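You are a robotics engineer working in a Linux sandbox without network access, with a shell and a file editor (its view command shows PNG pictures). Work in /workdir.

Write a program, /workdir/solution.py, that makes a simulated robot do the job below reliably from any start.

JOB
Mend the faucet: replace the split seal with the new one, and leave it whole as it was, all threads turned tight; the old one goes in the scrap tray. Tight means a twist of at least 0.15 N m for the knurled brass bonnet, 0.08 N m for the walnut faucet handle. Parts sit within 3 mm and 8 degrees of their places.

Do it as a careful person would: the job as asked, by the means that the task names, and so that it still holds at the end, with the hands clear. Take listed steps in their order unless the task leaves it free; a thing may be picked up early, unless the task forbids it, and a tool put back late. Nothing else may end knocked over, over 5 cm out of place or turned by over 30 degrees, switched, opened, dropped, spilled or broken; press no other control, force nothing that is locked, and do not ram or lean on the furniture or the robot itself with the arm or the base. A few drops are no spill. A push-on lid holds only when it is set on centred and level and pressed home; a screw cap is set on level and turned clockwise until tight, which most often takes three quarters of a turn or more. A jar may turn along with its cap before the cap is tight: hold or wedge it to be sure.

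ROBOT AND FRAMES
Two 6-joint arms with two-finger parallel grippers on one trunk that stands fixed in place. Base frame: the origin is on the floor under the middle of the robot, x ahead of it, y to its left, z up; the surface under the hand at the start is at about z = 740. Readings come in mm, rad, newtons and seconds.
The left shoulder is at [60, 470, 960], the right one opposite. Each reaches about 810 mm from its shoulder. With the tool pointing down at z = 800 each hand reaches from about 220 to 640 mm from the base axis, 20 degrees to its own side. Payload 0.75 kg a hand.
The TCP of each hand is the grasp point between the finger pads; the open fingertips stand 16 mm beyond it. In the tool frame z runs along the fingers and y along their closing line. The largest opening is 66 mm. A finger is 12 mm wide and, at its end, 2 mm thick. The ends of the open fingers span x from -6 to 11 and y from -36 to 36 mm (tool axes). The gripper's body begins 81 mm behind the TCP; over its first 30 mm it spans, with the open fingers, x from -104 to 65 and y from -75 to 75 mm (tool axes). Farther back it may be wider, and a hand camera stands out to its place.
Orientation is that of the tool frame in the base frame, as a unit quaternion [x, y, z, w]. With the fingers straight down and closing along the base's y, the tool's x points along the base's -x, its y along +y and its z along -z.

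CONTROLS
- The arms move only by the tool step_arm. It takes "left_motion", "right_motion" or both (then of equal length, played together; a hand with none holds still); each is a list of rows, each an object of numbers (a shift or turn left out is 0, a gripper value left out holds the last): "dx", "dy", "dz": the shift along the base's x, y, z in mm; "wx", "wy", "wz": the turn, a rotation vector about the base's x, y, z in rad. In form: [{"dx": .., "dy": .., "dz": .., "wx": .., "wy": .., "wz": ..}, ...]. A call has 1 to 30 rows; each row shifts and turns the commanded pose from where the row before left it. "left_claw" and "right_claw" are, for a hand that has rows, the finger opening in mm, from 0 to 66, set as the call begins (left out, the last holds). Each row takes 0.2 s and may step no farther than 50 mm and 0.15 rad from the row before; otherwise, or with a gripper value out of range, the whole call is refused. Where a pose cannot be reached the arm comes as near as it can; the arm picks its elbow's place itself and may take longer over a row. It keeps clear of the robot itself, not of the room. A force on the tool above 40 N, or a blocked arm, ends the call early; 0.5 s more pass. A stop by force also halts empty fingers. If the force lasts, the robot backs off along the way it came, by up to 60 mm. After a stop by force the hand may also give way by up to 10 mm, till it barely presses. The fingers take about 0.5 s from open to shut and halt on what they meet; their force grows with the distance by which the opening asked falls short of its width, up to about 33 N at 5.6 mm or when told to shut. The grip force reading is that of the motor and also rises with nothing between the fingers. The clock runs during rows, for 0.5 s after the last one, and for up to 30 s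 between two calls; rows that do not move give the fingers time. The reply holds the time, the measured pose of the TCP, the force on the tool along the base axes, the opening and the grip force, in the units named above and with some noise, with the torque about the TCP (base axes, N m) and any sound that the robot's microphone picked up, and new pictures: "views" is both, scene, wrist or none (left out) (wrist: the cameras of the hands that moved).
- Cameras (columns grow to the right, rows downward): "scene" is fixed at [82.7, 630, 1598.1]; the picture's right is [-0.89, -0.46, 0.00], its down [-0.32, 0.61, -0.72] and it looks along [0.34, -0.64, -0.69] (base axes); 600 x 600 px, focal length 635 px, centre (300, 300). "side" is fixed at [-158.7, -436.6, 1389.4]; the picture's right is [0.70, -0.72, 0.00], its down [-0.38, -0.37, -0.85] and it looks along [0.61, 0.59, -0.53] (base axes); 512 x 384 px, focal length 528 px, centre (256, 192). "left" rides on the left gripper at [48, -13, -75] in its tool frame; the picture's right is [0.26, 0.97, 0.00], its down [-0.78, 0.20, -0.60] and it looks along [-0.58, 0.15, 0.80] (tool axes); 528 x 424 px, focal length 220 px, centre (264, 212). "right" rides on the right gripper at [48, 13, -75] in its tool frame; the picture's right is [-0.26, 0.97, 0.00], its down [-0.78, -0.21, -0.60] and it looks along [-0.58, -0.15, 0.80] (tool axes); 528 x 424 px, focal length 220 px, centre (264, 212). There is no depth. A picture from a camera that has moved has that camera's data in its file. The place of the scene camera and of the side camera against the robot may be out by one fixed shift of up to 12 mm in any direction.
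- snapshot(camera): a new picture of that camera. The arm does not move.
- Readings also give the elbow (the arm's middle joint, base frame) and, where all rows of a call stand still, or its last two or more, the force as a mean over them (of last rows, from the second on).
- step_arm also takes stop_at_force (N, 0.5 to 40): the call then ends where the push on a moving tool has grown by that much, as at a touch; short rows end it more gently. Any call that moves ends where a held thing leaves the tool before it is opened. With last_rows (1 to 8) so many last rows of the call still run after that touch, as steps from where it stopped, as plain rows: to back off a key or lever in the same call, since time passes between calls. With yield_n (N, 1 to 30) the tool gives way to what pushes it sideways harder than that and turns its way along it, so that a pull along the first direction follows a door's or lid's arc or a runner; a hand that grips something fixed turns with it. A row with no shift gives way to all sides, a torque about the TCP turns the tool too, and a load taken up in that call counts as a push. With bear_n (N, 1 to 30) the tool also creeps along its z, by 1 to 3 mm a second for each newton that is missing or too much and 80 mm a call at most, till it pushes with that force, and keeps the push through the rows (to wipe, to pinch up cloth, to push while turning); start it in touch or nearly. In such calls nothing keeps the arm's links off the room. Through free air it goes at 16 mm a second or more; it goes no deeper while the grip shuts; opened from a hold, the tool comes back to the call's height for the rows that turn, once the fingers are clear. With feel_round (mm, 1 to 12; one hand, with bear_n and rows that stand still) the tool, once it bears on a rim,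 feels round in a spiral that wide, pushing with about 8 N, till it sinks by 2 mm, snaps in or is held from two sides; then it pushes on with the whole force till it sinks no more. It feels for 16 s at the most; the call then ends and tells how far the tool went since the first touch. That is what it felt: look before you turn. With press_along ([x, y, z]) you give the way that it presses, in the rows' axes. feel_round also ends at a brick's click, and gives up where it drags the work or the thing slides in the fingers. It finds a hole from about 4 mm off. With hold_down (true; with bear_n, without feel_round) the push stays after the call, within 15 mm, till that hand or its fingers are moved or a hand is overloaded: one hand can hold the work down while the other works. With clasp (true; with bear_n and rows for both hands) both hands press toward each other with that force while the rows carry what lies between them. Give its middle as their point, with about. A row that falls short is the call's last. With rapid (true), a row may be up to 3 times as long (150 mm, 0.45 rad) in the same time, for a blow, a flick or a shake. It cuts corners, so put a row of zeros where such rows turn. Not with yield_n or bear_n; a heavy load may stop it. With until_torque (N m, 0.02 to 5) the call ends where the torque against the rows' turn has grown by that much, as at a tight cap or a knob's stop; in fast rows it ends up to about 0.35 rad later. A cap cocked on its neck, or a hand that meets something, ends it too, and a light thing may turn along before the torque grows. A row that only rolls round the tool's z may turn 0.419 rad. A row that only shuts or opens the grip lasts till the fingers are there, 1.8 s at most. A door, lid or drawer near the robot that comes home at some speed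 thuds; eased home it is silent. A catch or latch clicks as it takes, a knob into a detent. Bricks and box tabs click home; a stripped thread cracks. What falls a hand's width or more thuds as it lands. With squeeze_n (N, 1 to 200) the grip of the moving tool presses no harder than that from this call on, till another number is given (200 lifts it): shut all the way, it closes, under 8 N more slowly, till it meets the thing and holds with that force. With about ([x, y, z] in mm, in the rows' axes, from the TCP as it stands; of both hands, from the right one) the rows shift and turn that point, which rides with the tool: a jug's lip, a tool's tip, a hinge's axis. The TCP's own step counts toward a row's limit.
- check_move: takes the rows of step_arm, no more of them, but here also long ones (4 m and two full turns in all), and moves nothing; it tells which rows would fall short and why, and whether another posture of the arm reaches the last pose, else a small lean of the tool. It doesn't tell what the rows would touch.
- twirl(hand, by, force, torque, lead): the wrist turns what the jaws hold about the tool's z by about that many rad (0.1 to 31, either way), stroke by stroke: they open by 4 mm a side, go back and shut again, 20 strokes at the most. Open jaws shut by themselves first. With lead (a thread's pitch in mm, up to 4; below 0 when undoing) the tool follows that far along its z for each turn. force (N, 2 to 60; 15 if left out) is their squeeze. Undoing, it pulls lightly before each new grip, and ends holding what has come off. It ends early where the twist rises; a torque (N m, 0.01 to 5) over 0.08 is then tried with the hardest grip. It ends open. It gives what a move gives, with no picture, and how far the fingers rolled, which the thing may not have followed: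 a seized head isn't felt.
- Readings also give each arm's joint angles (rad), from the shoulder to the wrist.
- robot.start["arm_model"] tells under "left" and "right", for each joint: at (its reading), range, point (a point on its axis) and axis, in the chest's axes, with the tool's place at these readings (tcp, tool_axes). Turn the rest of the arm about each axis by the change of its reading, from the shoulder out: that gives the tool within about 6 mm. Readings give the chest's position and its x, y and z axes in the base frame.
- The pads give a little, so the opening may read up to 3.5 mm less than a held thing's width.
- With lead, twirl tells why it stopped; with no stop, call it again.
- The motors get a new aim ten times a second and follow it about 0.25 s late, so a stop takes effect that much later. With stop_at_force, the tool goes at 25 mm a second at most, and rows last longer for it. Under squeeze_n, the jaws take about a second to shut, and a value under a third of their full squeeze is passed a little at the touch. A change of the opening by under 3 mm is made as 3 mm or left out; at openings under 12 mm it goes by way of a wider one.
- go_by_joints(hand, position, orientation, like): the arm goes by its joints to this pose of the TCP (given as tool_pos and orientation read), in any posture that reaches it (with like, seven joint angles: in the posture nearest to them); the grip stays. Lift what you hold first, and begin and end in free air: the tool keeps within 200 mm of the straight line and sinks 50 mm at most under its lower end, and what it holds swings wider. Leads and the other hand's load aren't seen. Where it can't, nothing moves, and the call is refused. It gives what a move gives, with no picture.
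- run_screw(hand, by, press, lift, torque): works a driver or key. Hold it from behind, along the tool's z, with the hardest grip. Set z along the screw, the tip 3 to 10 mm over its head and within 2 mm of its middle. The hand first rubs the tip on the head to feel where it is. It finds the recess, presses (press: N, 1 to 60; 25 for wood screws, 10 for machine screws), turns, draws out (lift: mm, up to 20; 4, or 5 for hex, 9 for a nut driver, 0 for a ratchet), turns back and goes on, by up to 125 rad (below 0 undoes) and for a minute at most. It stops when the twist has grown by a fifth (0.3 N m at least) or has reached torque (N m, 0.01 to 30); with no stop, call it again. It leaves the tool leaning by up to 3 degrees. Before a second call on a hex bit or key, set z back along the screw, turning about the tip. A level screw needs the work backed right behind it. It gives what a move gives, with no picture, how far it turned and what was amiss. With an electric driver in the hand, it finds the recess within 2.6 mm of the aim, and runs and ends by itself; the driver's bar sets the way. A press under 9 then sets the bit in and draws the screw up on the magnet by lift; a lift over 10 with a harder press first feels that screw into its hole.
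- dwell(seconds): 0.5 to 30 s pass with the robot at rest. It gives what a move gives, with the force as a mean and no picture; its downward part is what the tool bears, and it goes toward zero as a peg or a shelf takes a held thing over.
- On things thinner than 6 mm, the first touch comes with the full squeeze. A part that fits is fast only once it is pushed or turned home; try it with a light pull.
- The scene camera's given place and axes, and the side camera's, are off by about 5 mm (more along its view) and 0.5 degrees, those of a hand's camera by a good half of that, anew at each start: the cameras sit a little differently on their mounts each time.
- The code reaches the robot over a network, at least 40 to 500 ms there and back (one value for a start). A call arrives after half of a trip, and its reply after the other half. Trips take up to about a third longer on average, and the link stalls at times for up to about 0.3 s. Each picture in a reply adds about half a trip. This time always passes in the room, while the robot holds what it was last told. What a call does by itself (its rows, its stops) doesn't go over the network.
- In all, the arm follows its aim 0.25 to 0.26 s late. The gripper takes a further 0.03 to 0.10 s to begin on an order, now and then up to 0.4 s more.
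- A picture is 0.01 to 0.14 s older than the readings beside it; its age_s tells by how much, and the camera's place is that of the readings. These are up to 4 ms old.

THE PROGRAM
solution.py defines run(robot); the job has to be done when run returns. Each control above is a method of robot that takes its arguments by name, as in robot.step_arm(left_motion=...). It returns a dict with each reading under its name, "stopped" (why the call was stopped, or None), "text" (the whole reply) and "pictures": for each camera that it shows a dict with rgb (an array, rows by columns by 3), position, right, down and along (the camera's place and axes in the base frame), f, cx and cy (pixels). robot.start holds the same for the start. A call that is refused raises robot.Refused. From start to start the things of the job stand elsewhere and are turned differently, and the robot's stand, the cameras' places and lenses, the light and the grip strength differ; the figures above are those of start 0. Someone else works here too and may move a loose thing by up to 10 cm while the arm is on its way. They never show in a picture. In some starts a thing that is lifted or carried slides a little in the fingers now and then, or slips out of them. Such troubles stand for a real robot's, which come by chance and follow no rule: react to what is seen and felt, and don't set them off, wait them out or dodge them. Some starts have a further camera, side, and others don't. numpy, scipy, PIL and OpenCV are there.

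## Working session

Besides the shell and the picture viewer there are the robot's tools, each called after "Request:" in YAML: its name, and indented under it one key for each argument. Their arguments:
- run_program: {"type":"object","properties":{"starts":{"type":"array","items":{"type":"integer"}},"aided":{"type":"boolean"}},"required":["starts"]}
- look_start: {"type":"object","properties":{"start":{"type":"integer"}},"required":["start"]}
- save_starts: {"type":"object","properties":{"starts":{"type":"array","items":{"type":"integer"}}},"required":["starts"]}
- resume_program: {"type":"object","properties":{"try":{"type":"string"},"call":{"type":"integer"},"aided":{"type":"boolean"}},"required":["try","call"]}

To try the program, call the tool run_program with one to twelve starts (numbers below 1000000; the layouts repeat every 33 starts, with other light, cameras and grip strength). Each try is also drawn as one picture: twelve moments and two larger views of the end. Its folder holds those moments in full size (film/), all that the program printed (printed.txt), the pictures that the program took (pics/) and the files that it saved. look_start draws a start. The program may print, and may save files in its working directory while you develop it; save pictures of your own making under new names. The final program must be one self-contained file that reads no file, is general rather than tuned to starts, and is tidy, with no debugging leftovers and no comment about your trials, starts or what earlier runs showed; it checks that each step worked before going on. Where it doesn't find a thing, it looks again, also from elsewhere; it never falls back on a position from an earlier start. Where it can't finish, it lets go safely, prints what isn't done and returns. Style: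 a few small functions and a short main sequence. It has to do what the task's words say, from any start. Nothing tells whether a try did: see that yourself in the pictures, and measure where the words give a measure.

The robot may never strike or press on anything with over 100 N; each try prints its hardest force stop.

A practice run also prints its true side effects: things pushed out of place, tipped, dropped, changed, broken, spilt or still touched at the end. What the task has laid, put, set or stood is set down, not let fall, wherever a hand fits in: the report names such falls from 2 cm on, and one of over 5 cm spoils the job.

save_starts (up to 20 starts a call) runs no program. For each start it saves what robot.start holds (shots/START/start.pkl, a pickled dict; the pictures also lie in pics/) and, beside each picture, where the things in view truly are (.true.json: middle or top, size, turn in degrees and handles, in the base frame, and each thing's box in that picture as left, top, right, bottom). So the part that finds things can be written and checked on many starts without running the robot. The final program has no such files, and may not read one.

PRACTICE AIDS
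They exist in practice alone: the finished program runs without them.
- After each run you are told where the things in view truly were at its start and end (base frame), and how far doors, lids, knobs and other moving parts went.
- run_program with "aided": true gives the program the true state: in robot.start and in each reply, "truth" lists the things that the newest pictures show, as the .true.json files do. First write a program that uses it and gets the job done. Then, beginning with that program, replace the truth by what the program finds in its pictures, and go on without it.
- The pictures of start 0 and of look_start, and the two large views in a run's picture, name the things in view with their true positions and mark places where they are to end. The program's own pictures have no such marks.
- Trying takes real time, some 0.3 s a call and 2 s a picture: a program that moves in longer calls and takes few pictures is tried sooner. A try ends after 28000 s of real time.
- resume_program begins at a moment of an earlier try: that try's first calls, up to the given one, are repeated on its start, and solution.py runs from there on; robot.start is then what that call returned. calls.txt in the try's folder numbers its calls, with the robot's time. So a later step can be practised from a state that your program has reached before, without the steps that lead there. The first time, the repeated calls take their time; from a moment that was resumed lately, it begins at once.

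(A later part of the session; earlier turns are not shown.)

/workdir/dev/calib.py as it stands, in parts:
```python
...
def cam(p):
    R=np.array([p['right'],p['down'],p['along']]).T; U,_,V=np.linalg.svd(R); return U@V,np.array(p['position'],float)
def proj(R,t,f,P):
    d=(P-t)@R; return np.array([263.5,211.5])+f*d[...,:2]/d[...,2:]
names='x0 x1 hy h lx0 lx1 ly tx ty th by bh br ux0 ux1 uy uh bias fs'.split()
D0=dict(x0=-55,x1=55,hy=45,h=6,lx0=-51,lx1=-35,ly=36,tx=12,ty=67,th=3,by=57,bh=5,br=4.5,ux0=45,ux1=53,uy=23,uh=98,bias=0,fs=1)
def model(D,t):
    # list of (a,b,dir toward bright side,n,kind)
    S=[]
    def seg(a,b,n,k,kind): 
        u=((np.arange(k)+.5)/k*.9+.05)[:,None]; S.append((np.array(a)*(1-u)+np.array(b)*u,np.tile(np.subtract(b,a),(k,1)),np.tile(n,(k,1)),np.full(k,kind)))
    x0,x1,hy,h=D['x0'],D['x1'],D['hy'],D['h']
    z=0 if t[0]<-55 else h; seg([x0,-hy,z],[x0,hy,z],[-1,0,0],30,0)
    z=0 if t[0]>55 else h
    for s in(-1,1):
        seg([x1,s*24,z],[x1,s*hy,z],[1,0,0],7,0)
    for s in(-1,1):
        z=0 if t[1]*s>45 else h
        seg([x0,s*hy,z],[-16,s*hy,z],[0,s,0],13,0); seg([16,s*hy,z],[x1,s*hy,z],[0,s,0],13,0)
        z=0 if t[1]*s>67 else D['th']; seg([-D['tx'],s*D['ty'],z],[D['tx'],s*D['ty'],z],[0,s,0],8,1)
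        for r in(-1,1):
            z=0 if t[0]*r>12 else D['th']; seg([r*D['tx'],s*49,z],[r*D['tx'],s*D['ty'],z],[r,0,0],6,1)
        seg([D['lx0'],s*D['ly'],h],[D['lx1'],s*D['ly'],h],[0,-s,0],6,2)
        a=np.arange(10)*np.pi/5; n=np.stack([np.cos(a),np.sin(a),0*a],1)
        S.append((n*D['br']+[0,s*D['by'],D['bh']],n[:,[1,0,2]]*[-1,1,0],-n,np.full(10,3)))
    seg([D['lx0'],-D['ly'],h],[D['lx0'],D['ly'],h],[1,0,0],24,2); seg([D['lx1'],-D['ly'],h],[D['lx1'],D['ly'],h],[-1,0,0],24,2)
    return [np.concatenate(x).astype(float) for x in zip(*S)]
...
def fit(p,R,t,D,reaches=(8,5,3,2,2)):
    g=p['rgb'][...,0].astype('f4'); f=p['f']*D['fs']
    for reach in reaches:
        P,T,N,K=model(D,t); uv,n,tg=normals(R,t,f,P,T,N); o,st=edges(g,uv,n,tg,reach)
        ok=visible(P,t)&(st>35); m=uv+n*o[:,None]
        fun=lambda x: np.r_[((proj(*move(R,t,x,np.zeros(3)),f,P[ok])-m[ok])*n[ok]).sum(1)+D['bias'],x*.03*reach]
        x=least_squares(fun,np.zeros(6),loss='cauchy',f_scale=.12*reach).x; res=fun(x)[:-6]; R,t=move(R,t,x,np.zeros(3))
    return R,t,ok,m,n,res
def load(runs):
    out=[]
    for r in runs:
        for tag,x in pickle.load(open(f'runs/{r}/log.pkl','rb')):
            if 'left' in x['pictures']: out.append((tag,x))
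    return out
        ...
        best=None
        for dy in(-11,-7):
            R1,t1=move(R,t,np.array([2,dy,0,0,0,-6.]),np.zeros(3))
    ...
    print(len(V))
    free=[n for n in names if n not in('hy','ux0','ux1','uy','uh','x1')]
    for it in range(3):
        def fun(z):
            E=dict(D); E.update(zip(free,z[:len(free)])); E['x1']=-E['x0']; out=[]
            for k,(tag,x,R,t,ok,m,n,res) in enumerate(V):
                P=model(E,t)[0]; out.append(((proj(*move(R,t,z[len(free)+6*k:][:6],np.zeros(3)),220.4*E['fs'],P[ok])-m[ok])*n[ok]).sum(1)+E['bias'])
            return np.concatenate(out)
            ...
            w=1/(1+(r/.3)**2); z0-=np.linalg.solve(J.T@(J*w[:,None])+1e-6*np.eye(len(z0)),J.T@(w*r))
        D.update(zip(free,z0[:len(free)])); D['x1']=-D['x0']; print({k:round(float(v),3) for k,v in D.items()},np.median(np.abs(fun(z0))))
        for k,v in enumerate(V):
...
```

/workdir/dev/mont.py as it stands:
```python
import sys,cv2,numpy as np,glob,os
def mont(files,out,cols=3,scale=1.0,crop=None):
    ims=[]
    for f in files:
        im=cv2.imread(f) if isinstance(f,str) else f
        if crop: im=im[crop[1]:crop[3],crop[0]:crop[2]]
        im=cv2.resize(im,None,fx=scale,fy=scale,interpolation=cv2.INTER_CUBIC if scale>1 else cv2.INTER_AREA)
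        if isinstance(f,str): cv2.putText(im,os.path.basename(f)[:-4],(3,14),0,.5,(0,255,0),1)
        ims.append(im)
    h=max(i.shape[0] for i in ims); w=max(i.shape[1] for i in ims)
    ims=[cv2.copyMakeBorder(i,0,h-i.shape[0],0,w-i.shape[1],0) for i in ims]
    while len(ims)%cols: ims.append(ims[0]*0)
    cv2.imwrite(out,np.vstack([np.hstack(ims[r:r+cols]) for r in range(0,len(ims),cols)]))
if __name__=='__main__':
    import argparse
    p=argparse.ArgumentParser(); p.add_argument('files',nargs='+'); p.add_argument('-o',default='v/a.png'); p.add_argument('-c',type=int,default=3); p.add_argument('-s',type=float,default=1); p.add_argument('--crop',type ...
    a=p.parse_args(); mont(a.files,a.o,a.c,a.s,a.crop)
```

View /workdir/v/a.png

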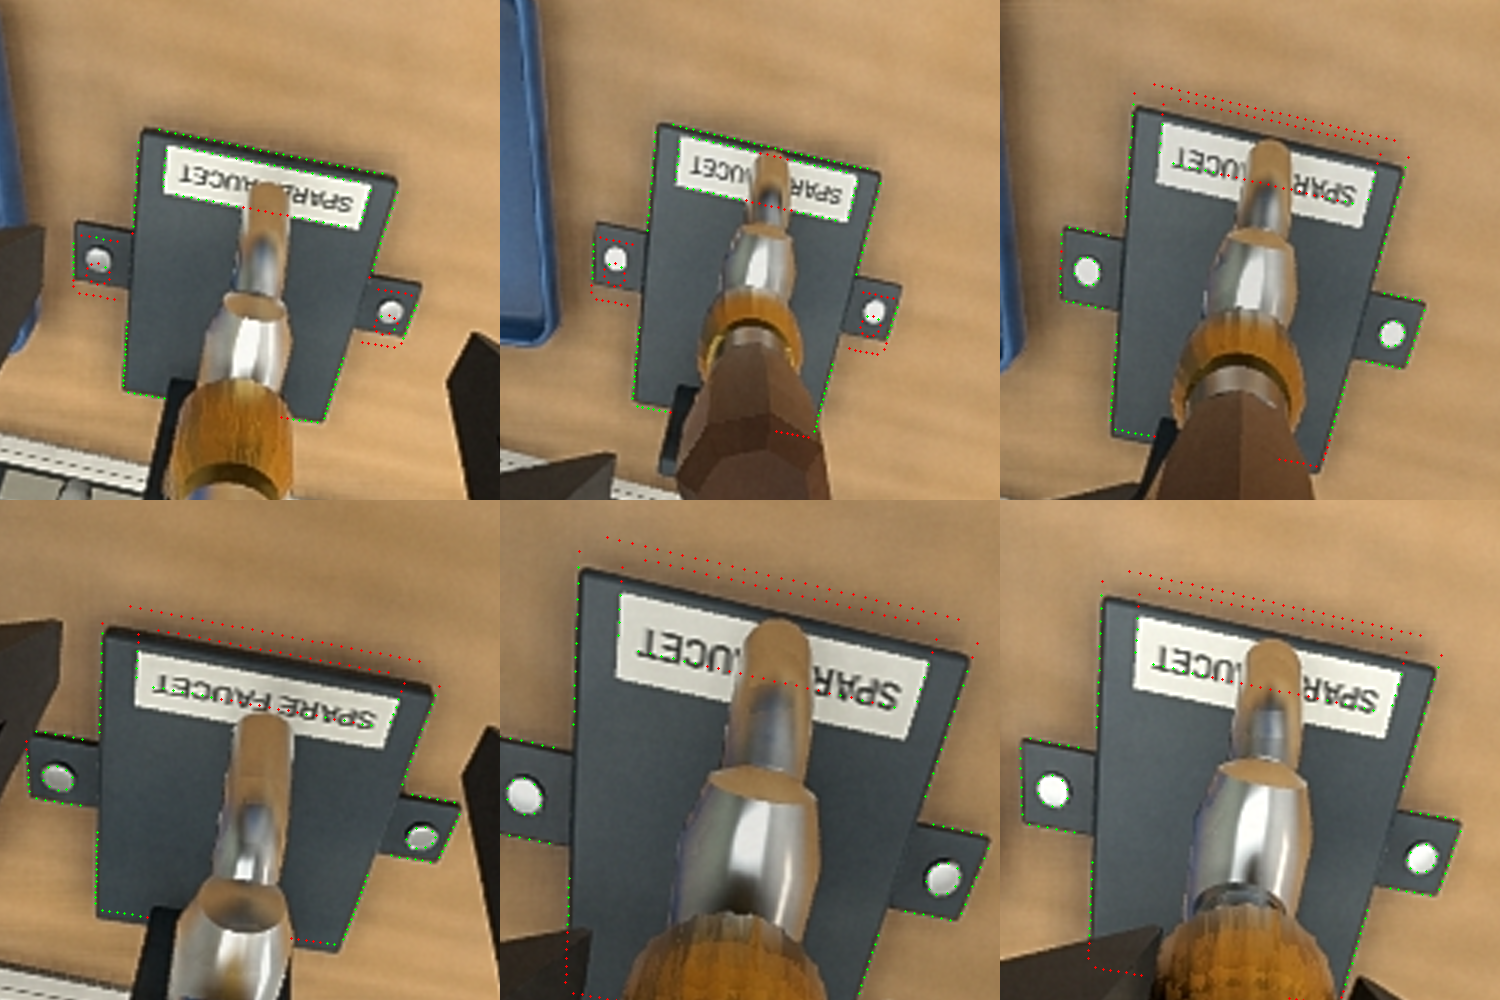

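```bash
cd /workdir; sed -i "s/x0=-55,x1=55,hy=45,h=6,lx0=-51,lx1=-35/x0=-50,x1=60,hy=45,h=6,lx0=-47.5,lx1=-31/; s/; E\['x1'\]=-E\['x0'\]//; s/; D\['x1'\]=-D\['x0'\]//; s/'uh','x1')/'uh')/; s/t\[0\]<-55/t[0]<-50/; s/t\[0\]>55/t[0]>60/; s/for dy in(-11,-7)/for dy in(-13,-9,-5)/" dev/calib.py; sed -i "s/(49,/(54,/g" dev/calib.py; python3 dev/calib.py
cat > dev/an2.py <<'EOF'
import sys; sys.path.insert(0,'dev')
from calib import *
D,V=pickle.load(open('dev/calib.pkl','rb'))
for tag,x,R,t,ok,m,n,res in V[::2]:
    R0,t0=cam(x['pictures']['left']); Q=R@R0.T; tcp=np.array(x['left_tool_pos']); 
    Rt=Rot.from_quat(x['left_orientation']).as_matrix()
    print(tcp,'yaw %4.0f'%np.degrees(np.arctan2(-Rt[1,0],-Rt[0,0])),'tcp err',Q@(tcp-t0)+t+[470,110,740]-tcp,'rot err',Rot.from_matrix(Q).as_rotvec(degrees=True),(np.abs(res)<.5).sum(),'Fz',x['left_ft_force'][2],'w',x['left_width'])
EOF
python3 dev/an2.py
```

```text
75
{'x0': -50.218, 'x1': 59.827, 'hy': 45.0, 'h': 7.007, 'lx0': -47.404, 'lx1': -31.236, 'ly': 35.145, 'tx': 12.262, 'ty': 67.443, 'th': 2.561, 'by': 57.25, 'bh': 5.617, 'br': 4.274, 'ux0': 45.0, 'ux1': 53.0, 'uy': 23.0, 'uh': 98.0, 'bias': -0.171, 'fs': 1.007} 0.08908783064273701
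{'x0': -50.219, 'x1': 59.819, 'hy': 45.0, 'h': 7.025, 'lx0': -47.404, 'lx1': -31.239, 'ly': 35.137, 'tx': 12.262, 'ty': 67.441, 'th': 2.573, 'by': 57.246, 'bh': 5.643, 'br': 4.281, 'ux0': 45.0, 'ux1': 53.0, 'uy': 23.0, 'uh': 98.0, 'bias': -0.173, 'fs': 1.007} 0.08977371566997758
{'x0': -50.219, 'x1': 59.818, 'hy': 45.0, 'h': 7.027, 'lx0': -47.405, 'lx1': -31.24, 'ly': 35.136, 'tx': 12.262, 'ty': 67.442, 'th': 2.574, 'by': 57.246, 'bh': 5.643, 'br': 4.281, 'ux0': 45.0, 'ux1': 53.0, 'uy': 23.0, 'uh': 98.0, 'bias': -0.173, 'fs': 1.007} 0.0899295356576228
[407.9 111.  903.4] yaw   -0 tcp err [-7.8  -4.52  1.27] rot err [-1.02 -1.99 -4.31] 199 Fz 4.1 w 65.9
[409.1 110.7 986.2] yaw   -0 tcp err [-9.16 -4.42  1.36] rot err [-1.06 -1.9  -4.29] 195 Fz -5.6 w 65.9
[470.1 111.6 993.8] yaw   90 tcp err [-1.76 -8.42  0.87] rot err [-0.42 -0.64 -4.27] 118 Fz -6.4 w 65.9
[469.1 109.1 984.7] yaw    0 tcp err [-7.99 -4.81  0.9 ] rot err [-0.72 -1.77 -4.27] 174 Fz 3.4 w 19.9
[468.3 109.9 955.2] yaw    0 tcp err [-7.44 -4.14  1.14] rot err [-0.88 -1.74 -4.3 ] 174 Fz 3.9 w 65.9
[467.4 110.6 921.1] yaw    0 tcp err [-6.8  -4.23  1.3 ] rot err [-0.86 -1.69 -4.3 ] 177 Fz 1.2 w 65.9
[472.8 112.2 937.1] yaw  -90 tcp err [-1.86 -3.16  0.98] rot err [-0.58 -1.01 -4.38] 117 Fz 0.7 w 29.6
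[472.7 116.  937.7] yaw   90 tcp err [ -2.05 -13.34   2.11] rot err [ 1.12 -0.8  -4.35] 104 Fz 0.3 w 29.6
[472.9 112.7 940.5] yaw  -90 tcp err [-1.69 -2.38  1.31] rot err [-0.83 -1.04 -4.36] 118 Fz 8.3 w 29.6
[472.7 115.6 941. ] yaw   90 tcp err [-0.82 -9.29  1.51] rot err [-0.2  -0.5  -4.28] 114 Fz 0.1 w 29.6
[472.5 113.1 942.7] yaw  -90 tcp err [-1.74 -2.14  1.17] rot err [-0.81 -1.03 -4.36] 118 Fz -1.0 w 29.6
[472.7 115.3 943.1] yaw   90 tcp err [-0.38 -8.35  1.64] rot err [-0.33 -0.43 -4.26] 114 Fz 0.1 w 29.6
[472.7 113.2 944.7] yaw  -90 tcp err [-1.93 -1.88  1.15] rot err [-0.9  -1.11 -4.38] 118 Fz 0.8 w 29.6
[472.6 115.  944.9] yaw   90 tcp err [-1.03 -9.06  1.49] rot err [-0.22 -0.57 -4.3 ] 114 Fz 0.3 w 29.6
[472.8 113.1 946.7] yaw  -90 tcp err [-2.75 -2.1   1.2 ] rot err [-0.84 -1.24 -4.34] 118 Fz 0.2 w 29.6
[472.9 115.2 947. ] yaw   90 tcp err [-1.08 -8.32  1.48] rot err [-0.43 -0.63 -4.25] 115 Fz 0.8 w 29.6
[472.9 112.9 948.4] yaw  -90 tcp err [-2.47 -2.26  0.91] rot err [-0.74 -1.24 -4.38] 118 Fz -0.3 w 29.6
[472.8 115.1 948.8] yaw   90 tcp err [-0.96 -8.37  1.47] rot err [-0.37 -0.53 -4.25] 115 Fz -0.3 w 29.6
[397.6 114.6 959.4] yaw   -0 tcp err [-9.02 -4.23  1.26] rot err [-1.1  -2.05 -4.31] 199 Fz -3.4 w 65.7
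[426.6 116.7 829.8] yaw    0 tcp err [-6.07 -4.74  1.08] rot err [-0.85 -1.78 -4.28] 150 Fz 0.8 w 65.7
[469.  172.5 917.8] yaw  -90 tcp err [-0.55 -1.59  1.85] rot err [-0.84 -0.93 -4.37] 116 Fz -3.5 w 65.7
[470.1 116.8 919.4] yaw   -0 tcp err [-6.67 -3.78  1.62] rot err [-0.89 -1.78 -4.28] 176 Fz -2.0 w 65.7
[471.1 115.8 853.8] yaw   -0 tcp err [-5.79 -4.18  1.25] rot err [-0.79 -1.8  -4.26] 178 Fz 5.0 w 65.7
[471.7 114.  851.6] yaw   90 tcp err [-1.51 -6.53  1.06] rot err [-1.1  -0.8  -4.29] 108 Fz -9.9 w 30.4
[471.8 112.5 852.9] yaw   90 tcp err [-1.63 -7.46  0.96] rot err [-0.57 -0.82 -4.31] 107 Fz -10.0 w 30.4
[471.7 112.9 854.5] yaw   90 tcp err [-0.74 -6.93  1.17] rot err [-0.78 -0.49 -4.3 ] 109 Fz -9.6 w 30.4
[471.2 112.1 857.7] yaw   90 tcp err [-1.17 -7.19  1.21] rot err [-0.66 -0.63 -4.26] 109 Fz -13.9 w 30.2
[471.2 112.7 859.3] yaw   90 tcp err [-2.02 -7.83  1.08] rot err [-0.51 -1.04 -4.31] 106 Fz -13.6 w 30.2
[468.6 116.8 889.5] yaw  -90 tcp err [-0.97 -0.99  1.55] rot err [-1.35 -0.63 -4.35] 106 Fz -7.3 w 45.2
[471.6 115.  855.2] yaw   -0 tcp err [-5.84 -4.4   1.34] rot err [-0.77 -1.82 -4.26] 168 Fz 4.8 w 45.2
[470.4 115.1 858.5] yaw   -0 tcp err [-5.74 -4.44  1.03] rot err [-0.78 -1.77 -4.24] 161 Fz -14.4 w 30.2
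[468.7 115.1 862.4] yaw   -0 tcp err [-5.34 -4.21  1.25] rot err [-0.93 -1.63 -4.26] 161 Fz -13.5 w 30.2
[467.1 115.4 880.5] yaw   -0 tcp err [-6.04 -4.11  1.71] rot err [-0.95 -1.63 -4.28] 170 Fz -8.6 w 30.2
[417.5 117.1 930.1] yaw   -0 tcp err [-8.29 -4.31  1.24] rot err [-0.97 -2.05 -4.29] 199 Fz -1.9 w 65.9
[425.  118.7 815.6] yaw    0 tcp err [-5.8  -4.04  1.29] rot err [-1.07 -1.68 -4.33] 133 Fz 3.0 w 65.9
[468.9 172.3 919.1] yaw  -90 tcp err [-1.29 -2.16  2.12] rot err [-0.58 -1.2  -4.33] 115 Fz -4.6 w 65.9
[471.3 118.9 919.2] yaw   -0 tcp err [-6.72 -4.17  1.7 ] rot err [-0.82 -1.76 -4.27] 177 Fz -0.8 w 65.9
[472.2 118.4 863.9] yaw    0 tcp err [-6.01 -4.49  1.45] rot err [-0.73 -1.84 -4.25] 174 Fz 4.7 w 65.9
```

```bash
cd /workdir; cat > dev/an3.py <<'EOF'
import sys,json,glob; sys.path.insert(0,'dev')
from calib import *
D,V=pickle.load(open('dev/calib.pkl','rb')); D['fs']=1
def truth(i):
    th={}
    for f in glob.glob(f'shots/{i}/pics/*.true.json'):
        for t in json.load(open(f))['things']: th[t['name']]=t
    return th
def template(ang,s=2.):
    g=(np.arange(81)-40)*s; X,Y=np.meshgrid(g,g,indexing='ij'); c,n=np.cos(ang),np.sin(ang); x,y=c*X+n*Y,-n*X+c*Y
    def d(m): return ((abs(x-5)<55+m)&(abs(y)<45+m))|((abs(x)<12+m)&(abs(y)<67+m))
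    T=np.zeros(x.shape+(3,),'f4'); T[:]=(.9,.7,.45); T[d(0)]=(.3,.33,.36); T[((abs(x+39)<8)&(abs(y)<35))|(np.hypot(x,abs(y)-57)<4.5)]=1
    return T,(d(10)&(x<45)&~((abs(y)<16)&(x>-52))).astype('f4')
def coarse(p):
    R,t=cam(p); X,Y=np.meshgrid(np.arange(150,700,2.),np.arange(-300,500,2.),indexing='ij')
    uv=proj(R,t,p['f'],np.stack([X,Y,X*0+747],-1)).astype('f4'); o=cv2.remap(p['rgb'].astype('f4')/255,uv[...,0],uv[...,1],cv2.INTER_LINEAR,borderValue=(.7,.55,.35))
    out=[]
    for a in np.radians(np.arange(-12,13,4)):
        T,M=template(a); r=np.nan_to_num(cv2.matchTemplate(o,T,cv2.TM_CCOEFF_NORMED,mask=M),posinf=0,neginf=0); r[r>1]=0; i,j=np.unravel_index(r.argmax(),r.shape); out.append((r[i,j],a,X[i+40,j+40],Y[i+40,j+40]))
    return max(out)
if __name__=='__main__':
  ims=[]
  for i in range(33):
    s=pickle.load(open(f'shots/{i}/start.pkl','rb')); p=s['pictures']['left']; F=np.r_[truth(i)['walnut faucet handle']['centre'][:2],740]
    sc,a,x,y=coarse(p); R0,t0=cam(p); Q=Rot.from_rotvec([0,0,-a]).as_matrix()
    R,t,ok,m,n,res=fit(p,Q@R0,Q@(t0-[x,y,740]),D,(4,3,2,2)); Q=R@R0.T; tcp=np.array(s['left_tool_pos'])
    print(i,'f',p['f'],'sc %.2f'%sc,'coarse',np.array([x,y])-F[:2],'tcp err',Q@(tcp-t0)+t+F-tcp,'rot',Rot.from_matrix(Q).as_rotvec(degrees=True),(np.abs(res)<.5).sum())
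    ims.append(np.vstack([p['rgb'][135:175,165:205,::-1],p['rgb'][170:210,315:355,::-1]]))
  mont(ims,'v/a.png',11,4)
EOF
time python3 dev/an3.py
```

```text
0 f 220.4 sc 0.82 coarse [-2. 28.] tcp err [-10.6   -6.22  -1.56] rot [-1.1  -1.59 -4.31] 204
1 f 220.4 sc 0.84 coarse [14. 16.] tcp err [-13.73  -5.53   0.16] rot [-3.61  0.03  4.06] 205
2 f 220.4 sc 0.79 coarse [-22.   4.] tcp err [-8.48 -8.43 -2.5 ] rot [ 0.33 -4.06  1.38] 199
3 f 220.4 sc 0.83 coarse [-26.  12.] tcp err [-12.2  -14.32   4.02] rot [ 0.63 -5.64 -0.98] 200
4 f 220.4 sc 0.53 coarse [-40. 332.] tcp err [ 411.57 -343.66  -27.25] rot [ 2.16 48.62 13.19] 36
5 f 220.4 sc 0.84 coarse [ 2. 18.] tcp err [-4.54 -4.76 -1.96] rot [-2.35 -0.24  0.46] 197
6 f 220.4 sc 0.77 coarse [18. 10.] tcp err [-7.77  2.17 -0.12] rot [-2.62  1.91  1.43] 197
7 f 220.4 sc 0.83 coarse [ 2. 16.] tcp err [-6.24 -6.51 -8.12] rot [-1.56 -0.97 -0.28] 197
8 f 220.4 sc 0.69 coarse [ 16. -20.] tcp err [-5.58  5.06 -5.84] rot [0.85 1.49 2.94] 191
9 f 220.4 sc 0.68 coarse [-14.  22.] tcp err [-11.61 -11.1    5.43] rot [-1.74 -2.88  2.01] 177
10 f 220.4 sc 0.85 coarse [ 8. 32.] tcp err [-15.48  -8.19  -1.16] rot [-3.53 -0.95 -0.77] 200
11 f 220.4 sc 0.71 coarse [-18.  -8.] tcp err [-1.14 -1.75 -1.81] rot [ 1.76 -2.61 -0.68] 190
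12 f 220.4 sc 0.52 coarse [ 20. 344.] tcp err [  77.51 -341.12   36.08] rot [ 0.29 16.96 -2.59] 20
13 f 220.4 sc 0.84 coarse [-8.  0.] tcp err [-1.04  3.53 -8.52] rot [ 1.11 -2.67 -6.39] 196
14 f 220.4 sc 0.74 coarse [-8. 30.] tcp err [-5.27 -9.92 -5.14] rot [-2.58 -2.19 -1.48] 194
15 f 220.4 sc 0.84 coarse [-6. 18.] tcp err [-9.99 -7.31 -4.1 ] rot [-1.17 -2.12 -0.97] 208
16 f 220.4 sc 0.84 coarse [-2.  6.] tcp err [-10.47  -5.83   0.65] rot [-1.29 -0.73  4.16] 191
17 f 220.4 sc 0.76 coarse [ 2. 14.] tcp err [-3.28 -1.04 -2.27] rot [-0.34 -0.53 -2.7 ] 184
18 f 220.4 sc 0.51 coarse [ 0. 20.] tcp err [-3.07 -6.54 11.25] rot [-1.57  2.08 -0.69] 109
19 f 220.4 sc 0.82 coarse [10.  2.] tcp err [-7.51  0.42 -0.76] rot [-0.67  0.53  1.73] 199
20 f 220.4 sc 0.71 coarse [  6. -26.] tcp err [-3.3   1.04  3.86] rot [ 4.29 -0.47 -2.27] 176
21 f 220.4 sc 0.79 coarse [-24.  -6.] tcp err [-5.71 -5.65 -5.46] rot [ 0.85 -4.27  2.65] 201
22 f 220.4 sc 0.62 coarse [ -8. -14.] tcp err [-1.69 -1.44 -2.21] rot [ 2.25 -1.35  0.48] 163
23 f 220.4 sc 0.82 coarse [6. 6.] tcp err [-12.39  -2.38   0.96] rot [-1.38 -0.36  3.39] 194
24 f 220.4 sc 0.76 coarse [-24.   4.] tcp err [-6.13 -7.75 -1.22] rot [ 1.89 -4.04 -2.79] 200
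25 f 220.4 sc 0.83 coarse [-16.  -2.] tcp err [-7.63 -8.78 -6.53] rot [ 0.72 -3.49  3.42] 201
26 f 220.4 sc 0.81 coarse [ 20. -10.] tcp err [-8.68  6.4  -6.37] rot [0.36 1.24 0.11] 208
27 f 220.4 sc 0.55 coarse [  2. -20.] tcp err [-1.99 -1.61  2.78] rot [0.29 0.96 5.98] 165
28 f 220.4 sc 0.61 coarse [18. 18.] tcp err [-7.32 -1.03 -4.35] rot [-1.58  1.02 -3.39] 174
29 f 220.4 sc 0.81 coarse [24.  8.] tcp err [-9.08  0.99 -3.68] rot [-1.52  2.41  0.  ] 197
30 f 220.4 sc 0.69 coarse [ -8. -22.] tcp err [-4.56  3.6   1.03] rot [ 3.15 -2.21 -0.79] 179
31 f 220.4 sc 0.81 coarse [-22.  -8.] tcp err [-5.3   0.38 -1.51] rot [ 1.13 -4.31  0.08] 191
32 f 220.4 sc 0.84 coarse [-6. -2.] tcp err [-2.52  2.89  0.38] rot [ 0.35 -1.13 -1.16] 205
real	0m14.052s
user	0m13.377s
sys	0m0.937s
```

View /workdir/v/a.png

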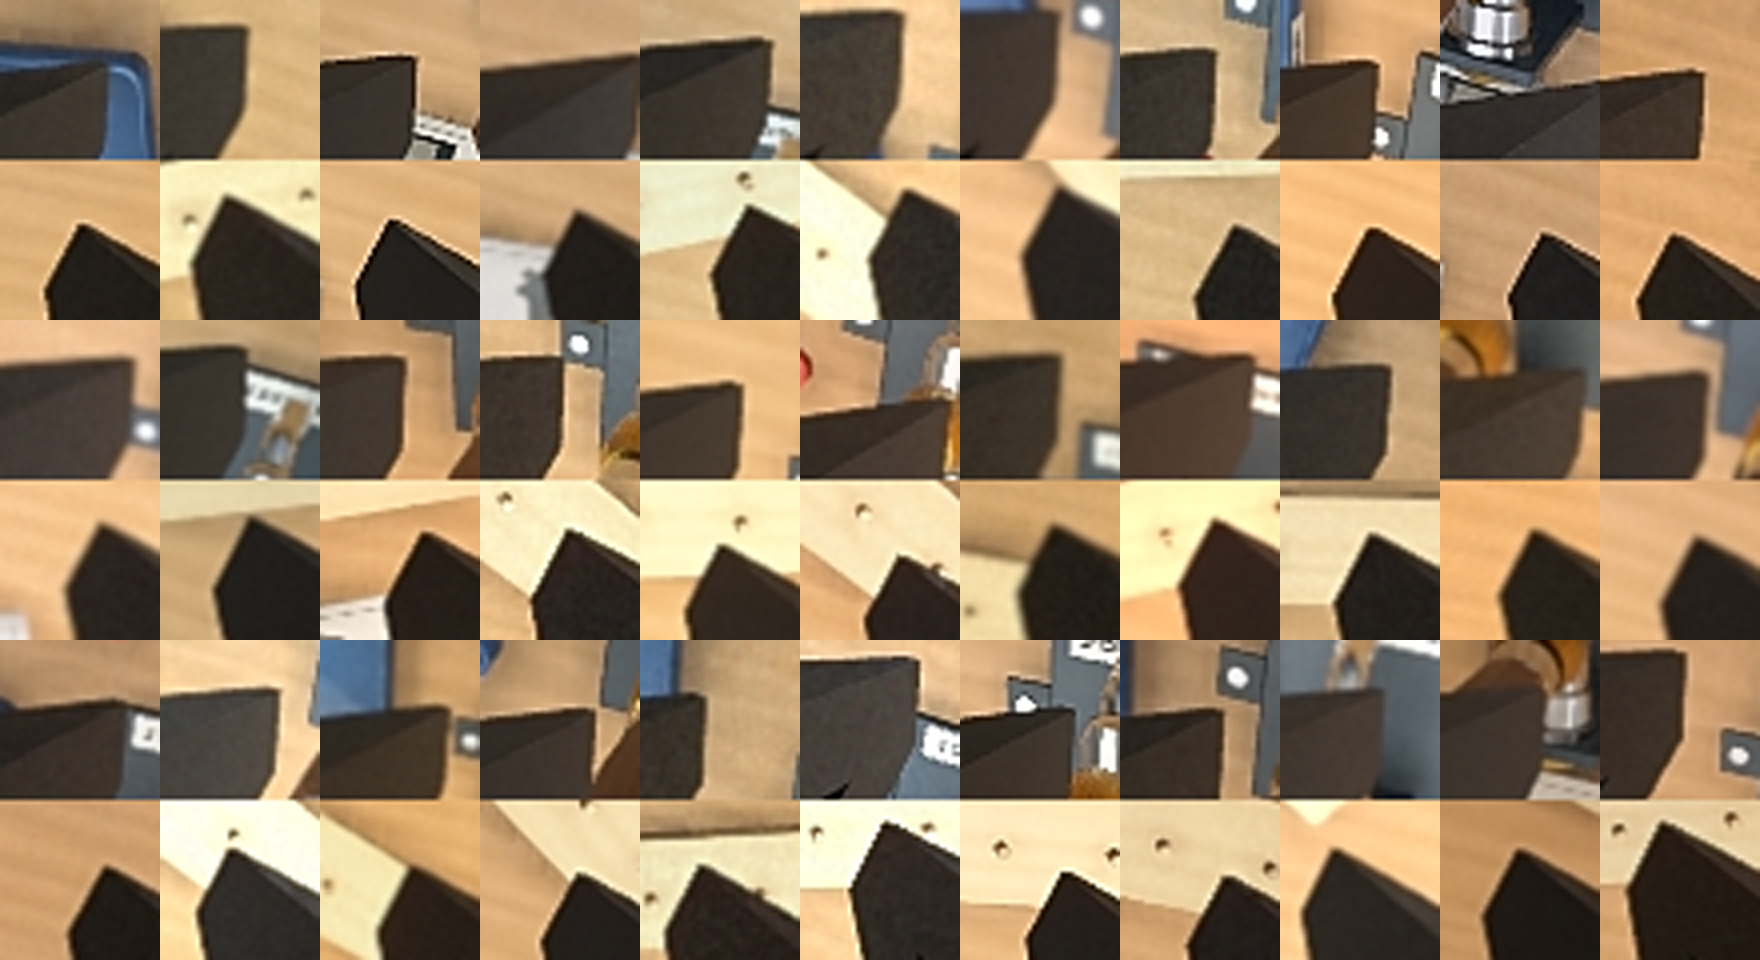

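```bash
cd /workdir
cat > dev/base2.py <<'EOF'
import numpy as np, pickle, cv2
from scipy.spatial.transform import Rotation as Rot
DOWN = np.array([[-1.,0,0],[0,1,0],[0,0,-1]])
LOG=[]
def rz(a): return Rot.from_euler('z',a,degrees=True).as_matrix()
def ry(a): return Rot.from_euler('y',a,degrees=True).as_matrix()
def rx(a): return Rot.from_euler('x',a,degrees=True).as_matrix()
class Arm:
    def __init__(s,robot,h):
        s.robot=robot; s.r=robot.start; s.h=h
        s.p=np.array(s.r[h+'_tool_pos']); s.R=DOWN.copy(); s.log('start')
    def log(s,tag):
        r=s.r; h=s.h; LOG.append(dict(tag=tag,h=h,p=s.p.copy(),R=s.R.copy(),r=r))
        e=Rot.from_matrix(Rot.from_quat(r[h+'_orientation']).as_matrix()@s.R.T).as_rotvec(degrees=True)
        print(h[0],tag,np.round(s.p,1),'err',np.round(r[h+'_tool_pos']-s.p,1),np.round(e,1),'F',r[h+'_ft_force'],'q',r[h+'_joint angles'],'w',r[h+'_width'],r['stopped'] or '')
    def go(s,p,R=None,tag='go',step=30,still=1,claw=None,**kw):
        R=s.R if R is None else R
        d=np.array(p,float)-s.p; w=Rot.from_matrix(R@s.R.T).as_rotvec()
        n=int(max(1,np.ceil(np.linalg.norm(d)/step),np.ceil(np.linalg.norm(w)/.14)))
        rows=[dict(zip(['dx','dy','dz','wx','wy','wz'],map(float,np.r_[d,w]/n)))]*n+[{'dx':0.}]*still
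        if claw is not None: kw[s.h+'_claw']=claw
        s.r=s.robot.step_arm(**{s.h+'_motion':rows},**kw); s.p=np.array(p,float); s.R=R
        s.log(tag); return s.r
def dump(): pickle.dump(LOG,open('log.pkl','wb'))
def truth(r,name):
    for t in r['truth']:
        if name in t['name']: return t
EOF
cat > dev/e3.py <<'EOF'
def run(robot):
    a=Arm(robot,'left'); b=Arm(robot,'right'); V=dict(views='wrist')
    F=np.r_[truth(robot.start,'handle')['centre'][:2],0]
    b.go([250,-420,1050])
    az=np.degrees(np.arctan2(F[1]-470,F[0]-60)); u=np.array([np.cos(np.radians(az)),np.sin(np.radians(az)),0]); v=np.array([-u[1],u[0],0])
    def o(yaw,tilt=0): return rz(az+yaw)@ry(-tilt)@DOWN
    a.go(F-u*140+[0,0,1050],o(0),**V)
    for yaw in(-60,60,0): a.go(a.p,o(yaw),**V)
    for d,s,z in[(140,0,980),(140,0,900),(140,0,830),(90,0,830),(90,0,900),(90,50,900),(90,-50,900),(90,-50,980),(90,50,980),(60,0,980)]:
        a.go(F-u*d+v*s+[0,0,z],**V)
    for yaw in(-80,-40,40,80,120,0): a.go(a.p,o(yaw),**V)
    a.go(F-u*60+[0,0,1000],o(0,15),**V)
    a.go(F+[0,0,1000],o(0,15),**V)
    a.go(F-u*20+[0,0,995],o(40,15),**V)
    a.go(F-u*20+[0,0,995],o(-40,15),**V)
    a.go(F-u*100+[0,0,995],o(0,-10),**V)
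    a.go(F-u*100+[0,0,900],o(0,20),**V)
    a.go(F-u*100+[0,0,1000],o(0,0))
    a.go([300,350,1000],o(0,0))
    for c in(66,45,30,20,0,66): a.go(a.p,claw=c,still=3,**V)
    a.go([250,450,1050])
    az=np.degrees(np.arctan2(F[1]+470,F[0]-60)); u=np.array([np.cos(np.radians(az)),np.sin(np.radians(az)),0]); v=np.array([-u[1],u[0],0])
    S=np.array([60,-470,0])
    for d,s,z,t in[(480,0,1000,15),(480,0,900,15),(530,0,900,15),(530,50,900,15),(530,-50,900,15),(530,0,900,0),(560,0,950,20)]:
        if np.linalg.norm(S+u*d-F)>70: b.go(S+u*d+v*s+[0,0,z],o(0,t),**V)
    b.go([330,-300,1000],o(0,0))
    for c in(66,30,66): b.go(b.p,claw=c,still=3,**V)
    dump()
EOF
cat dev/base2.py dev/e3.py > solution.py
```

```text
(no output)
```

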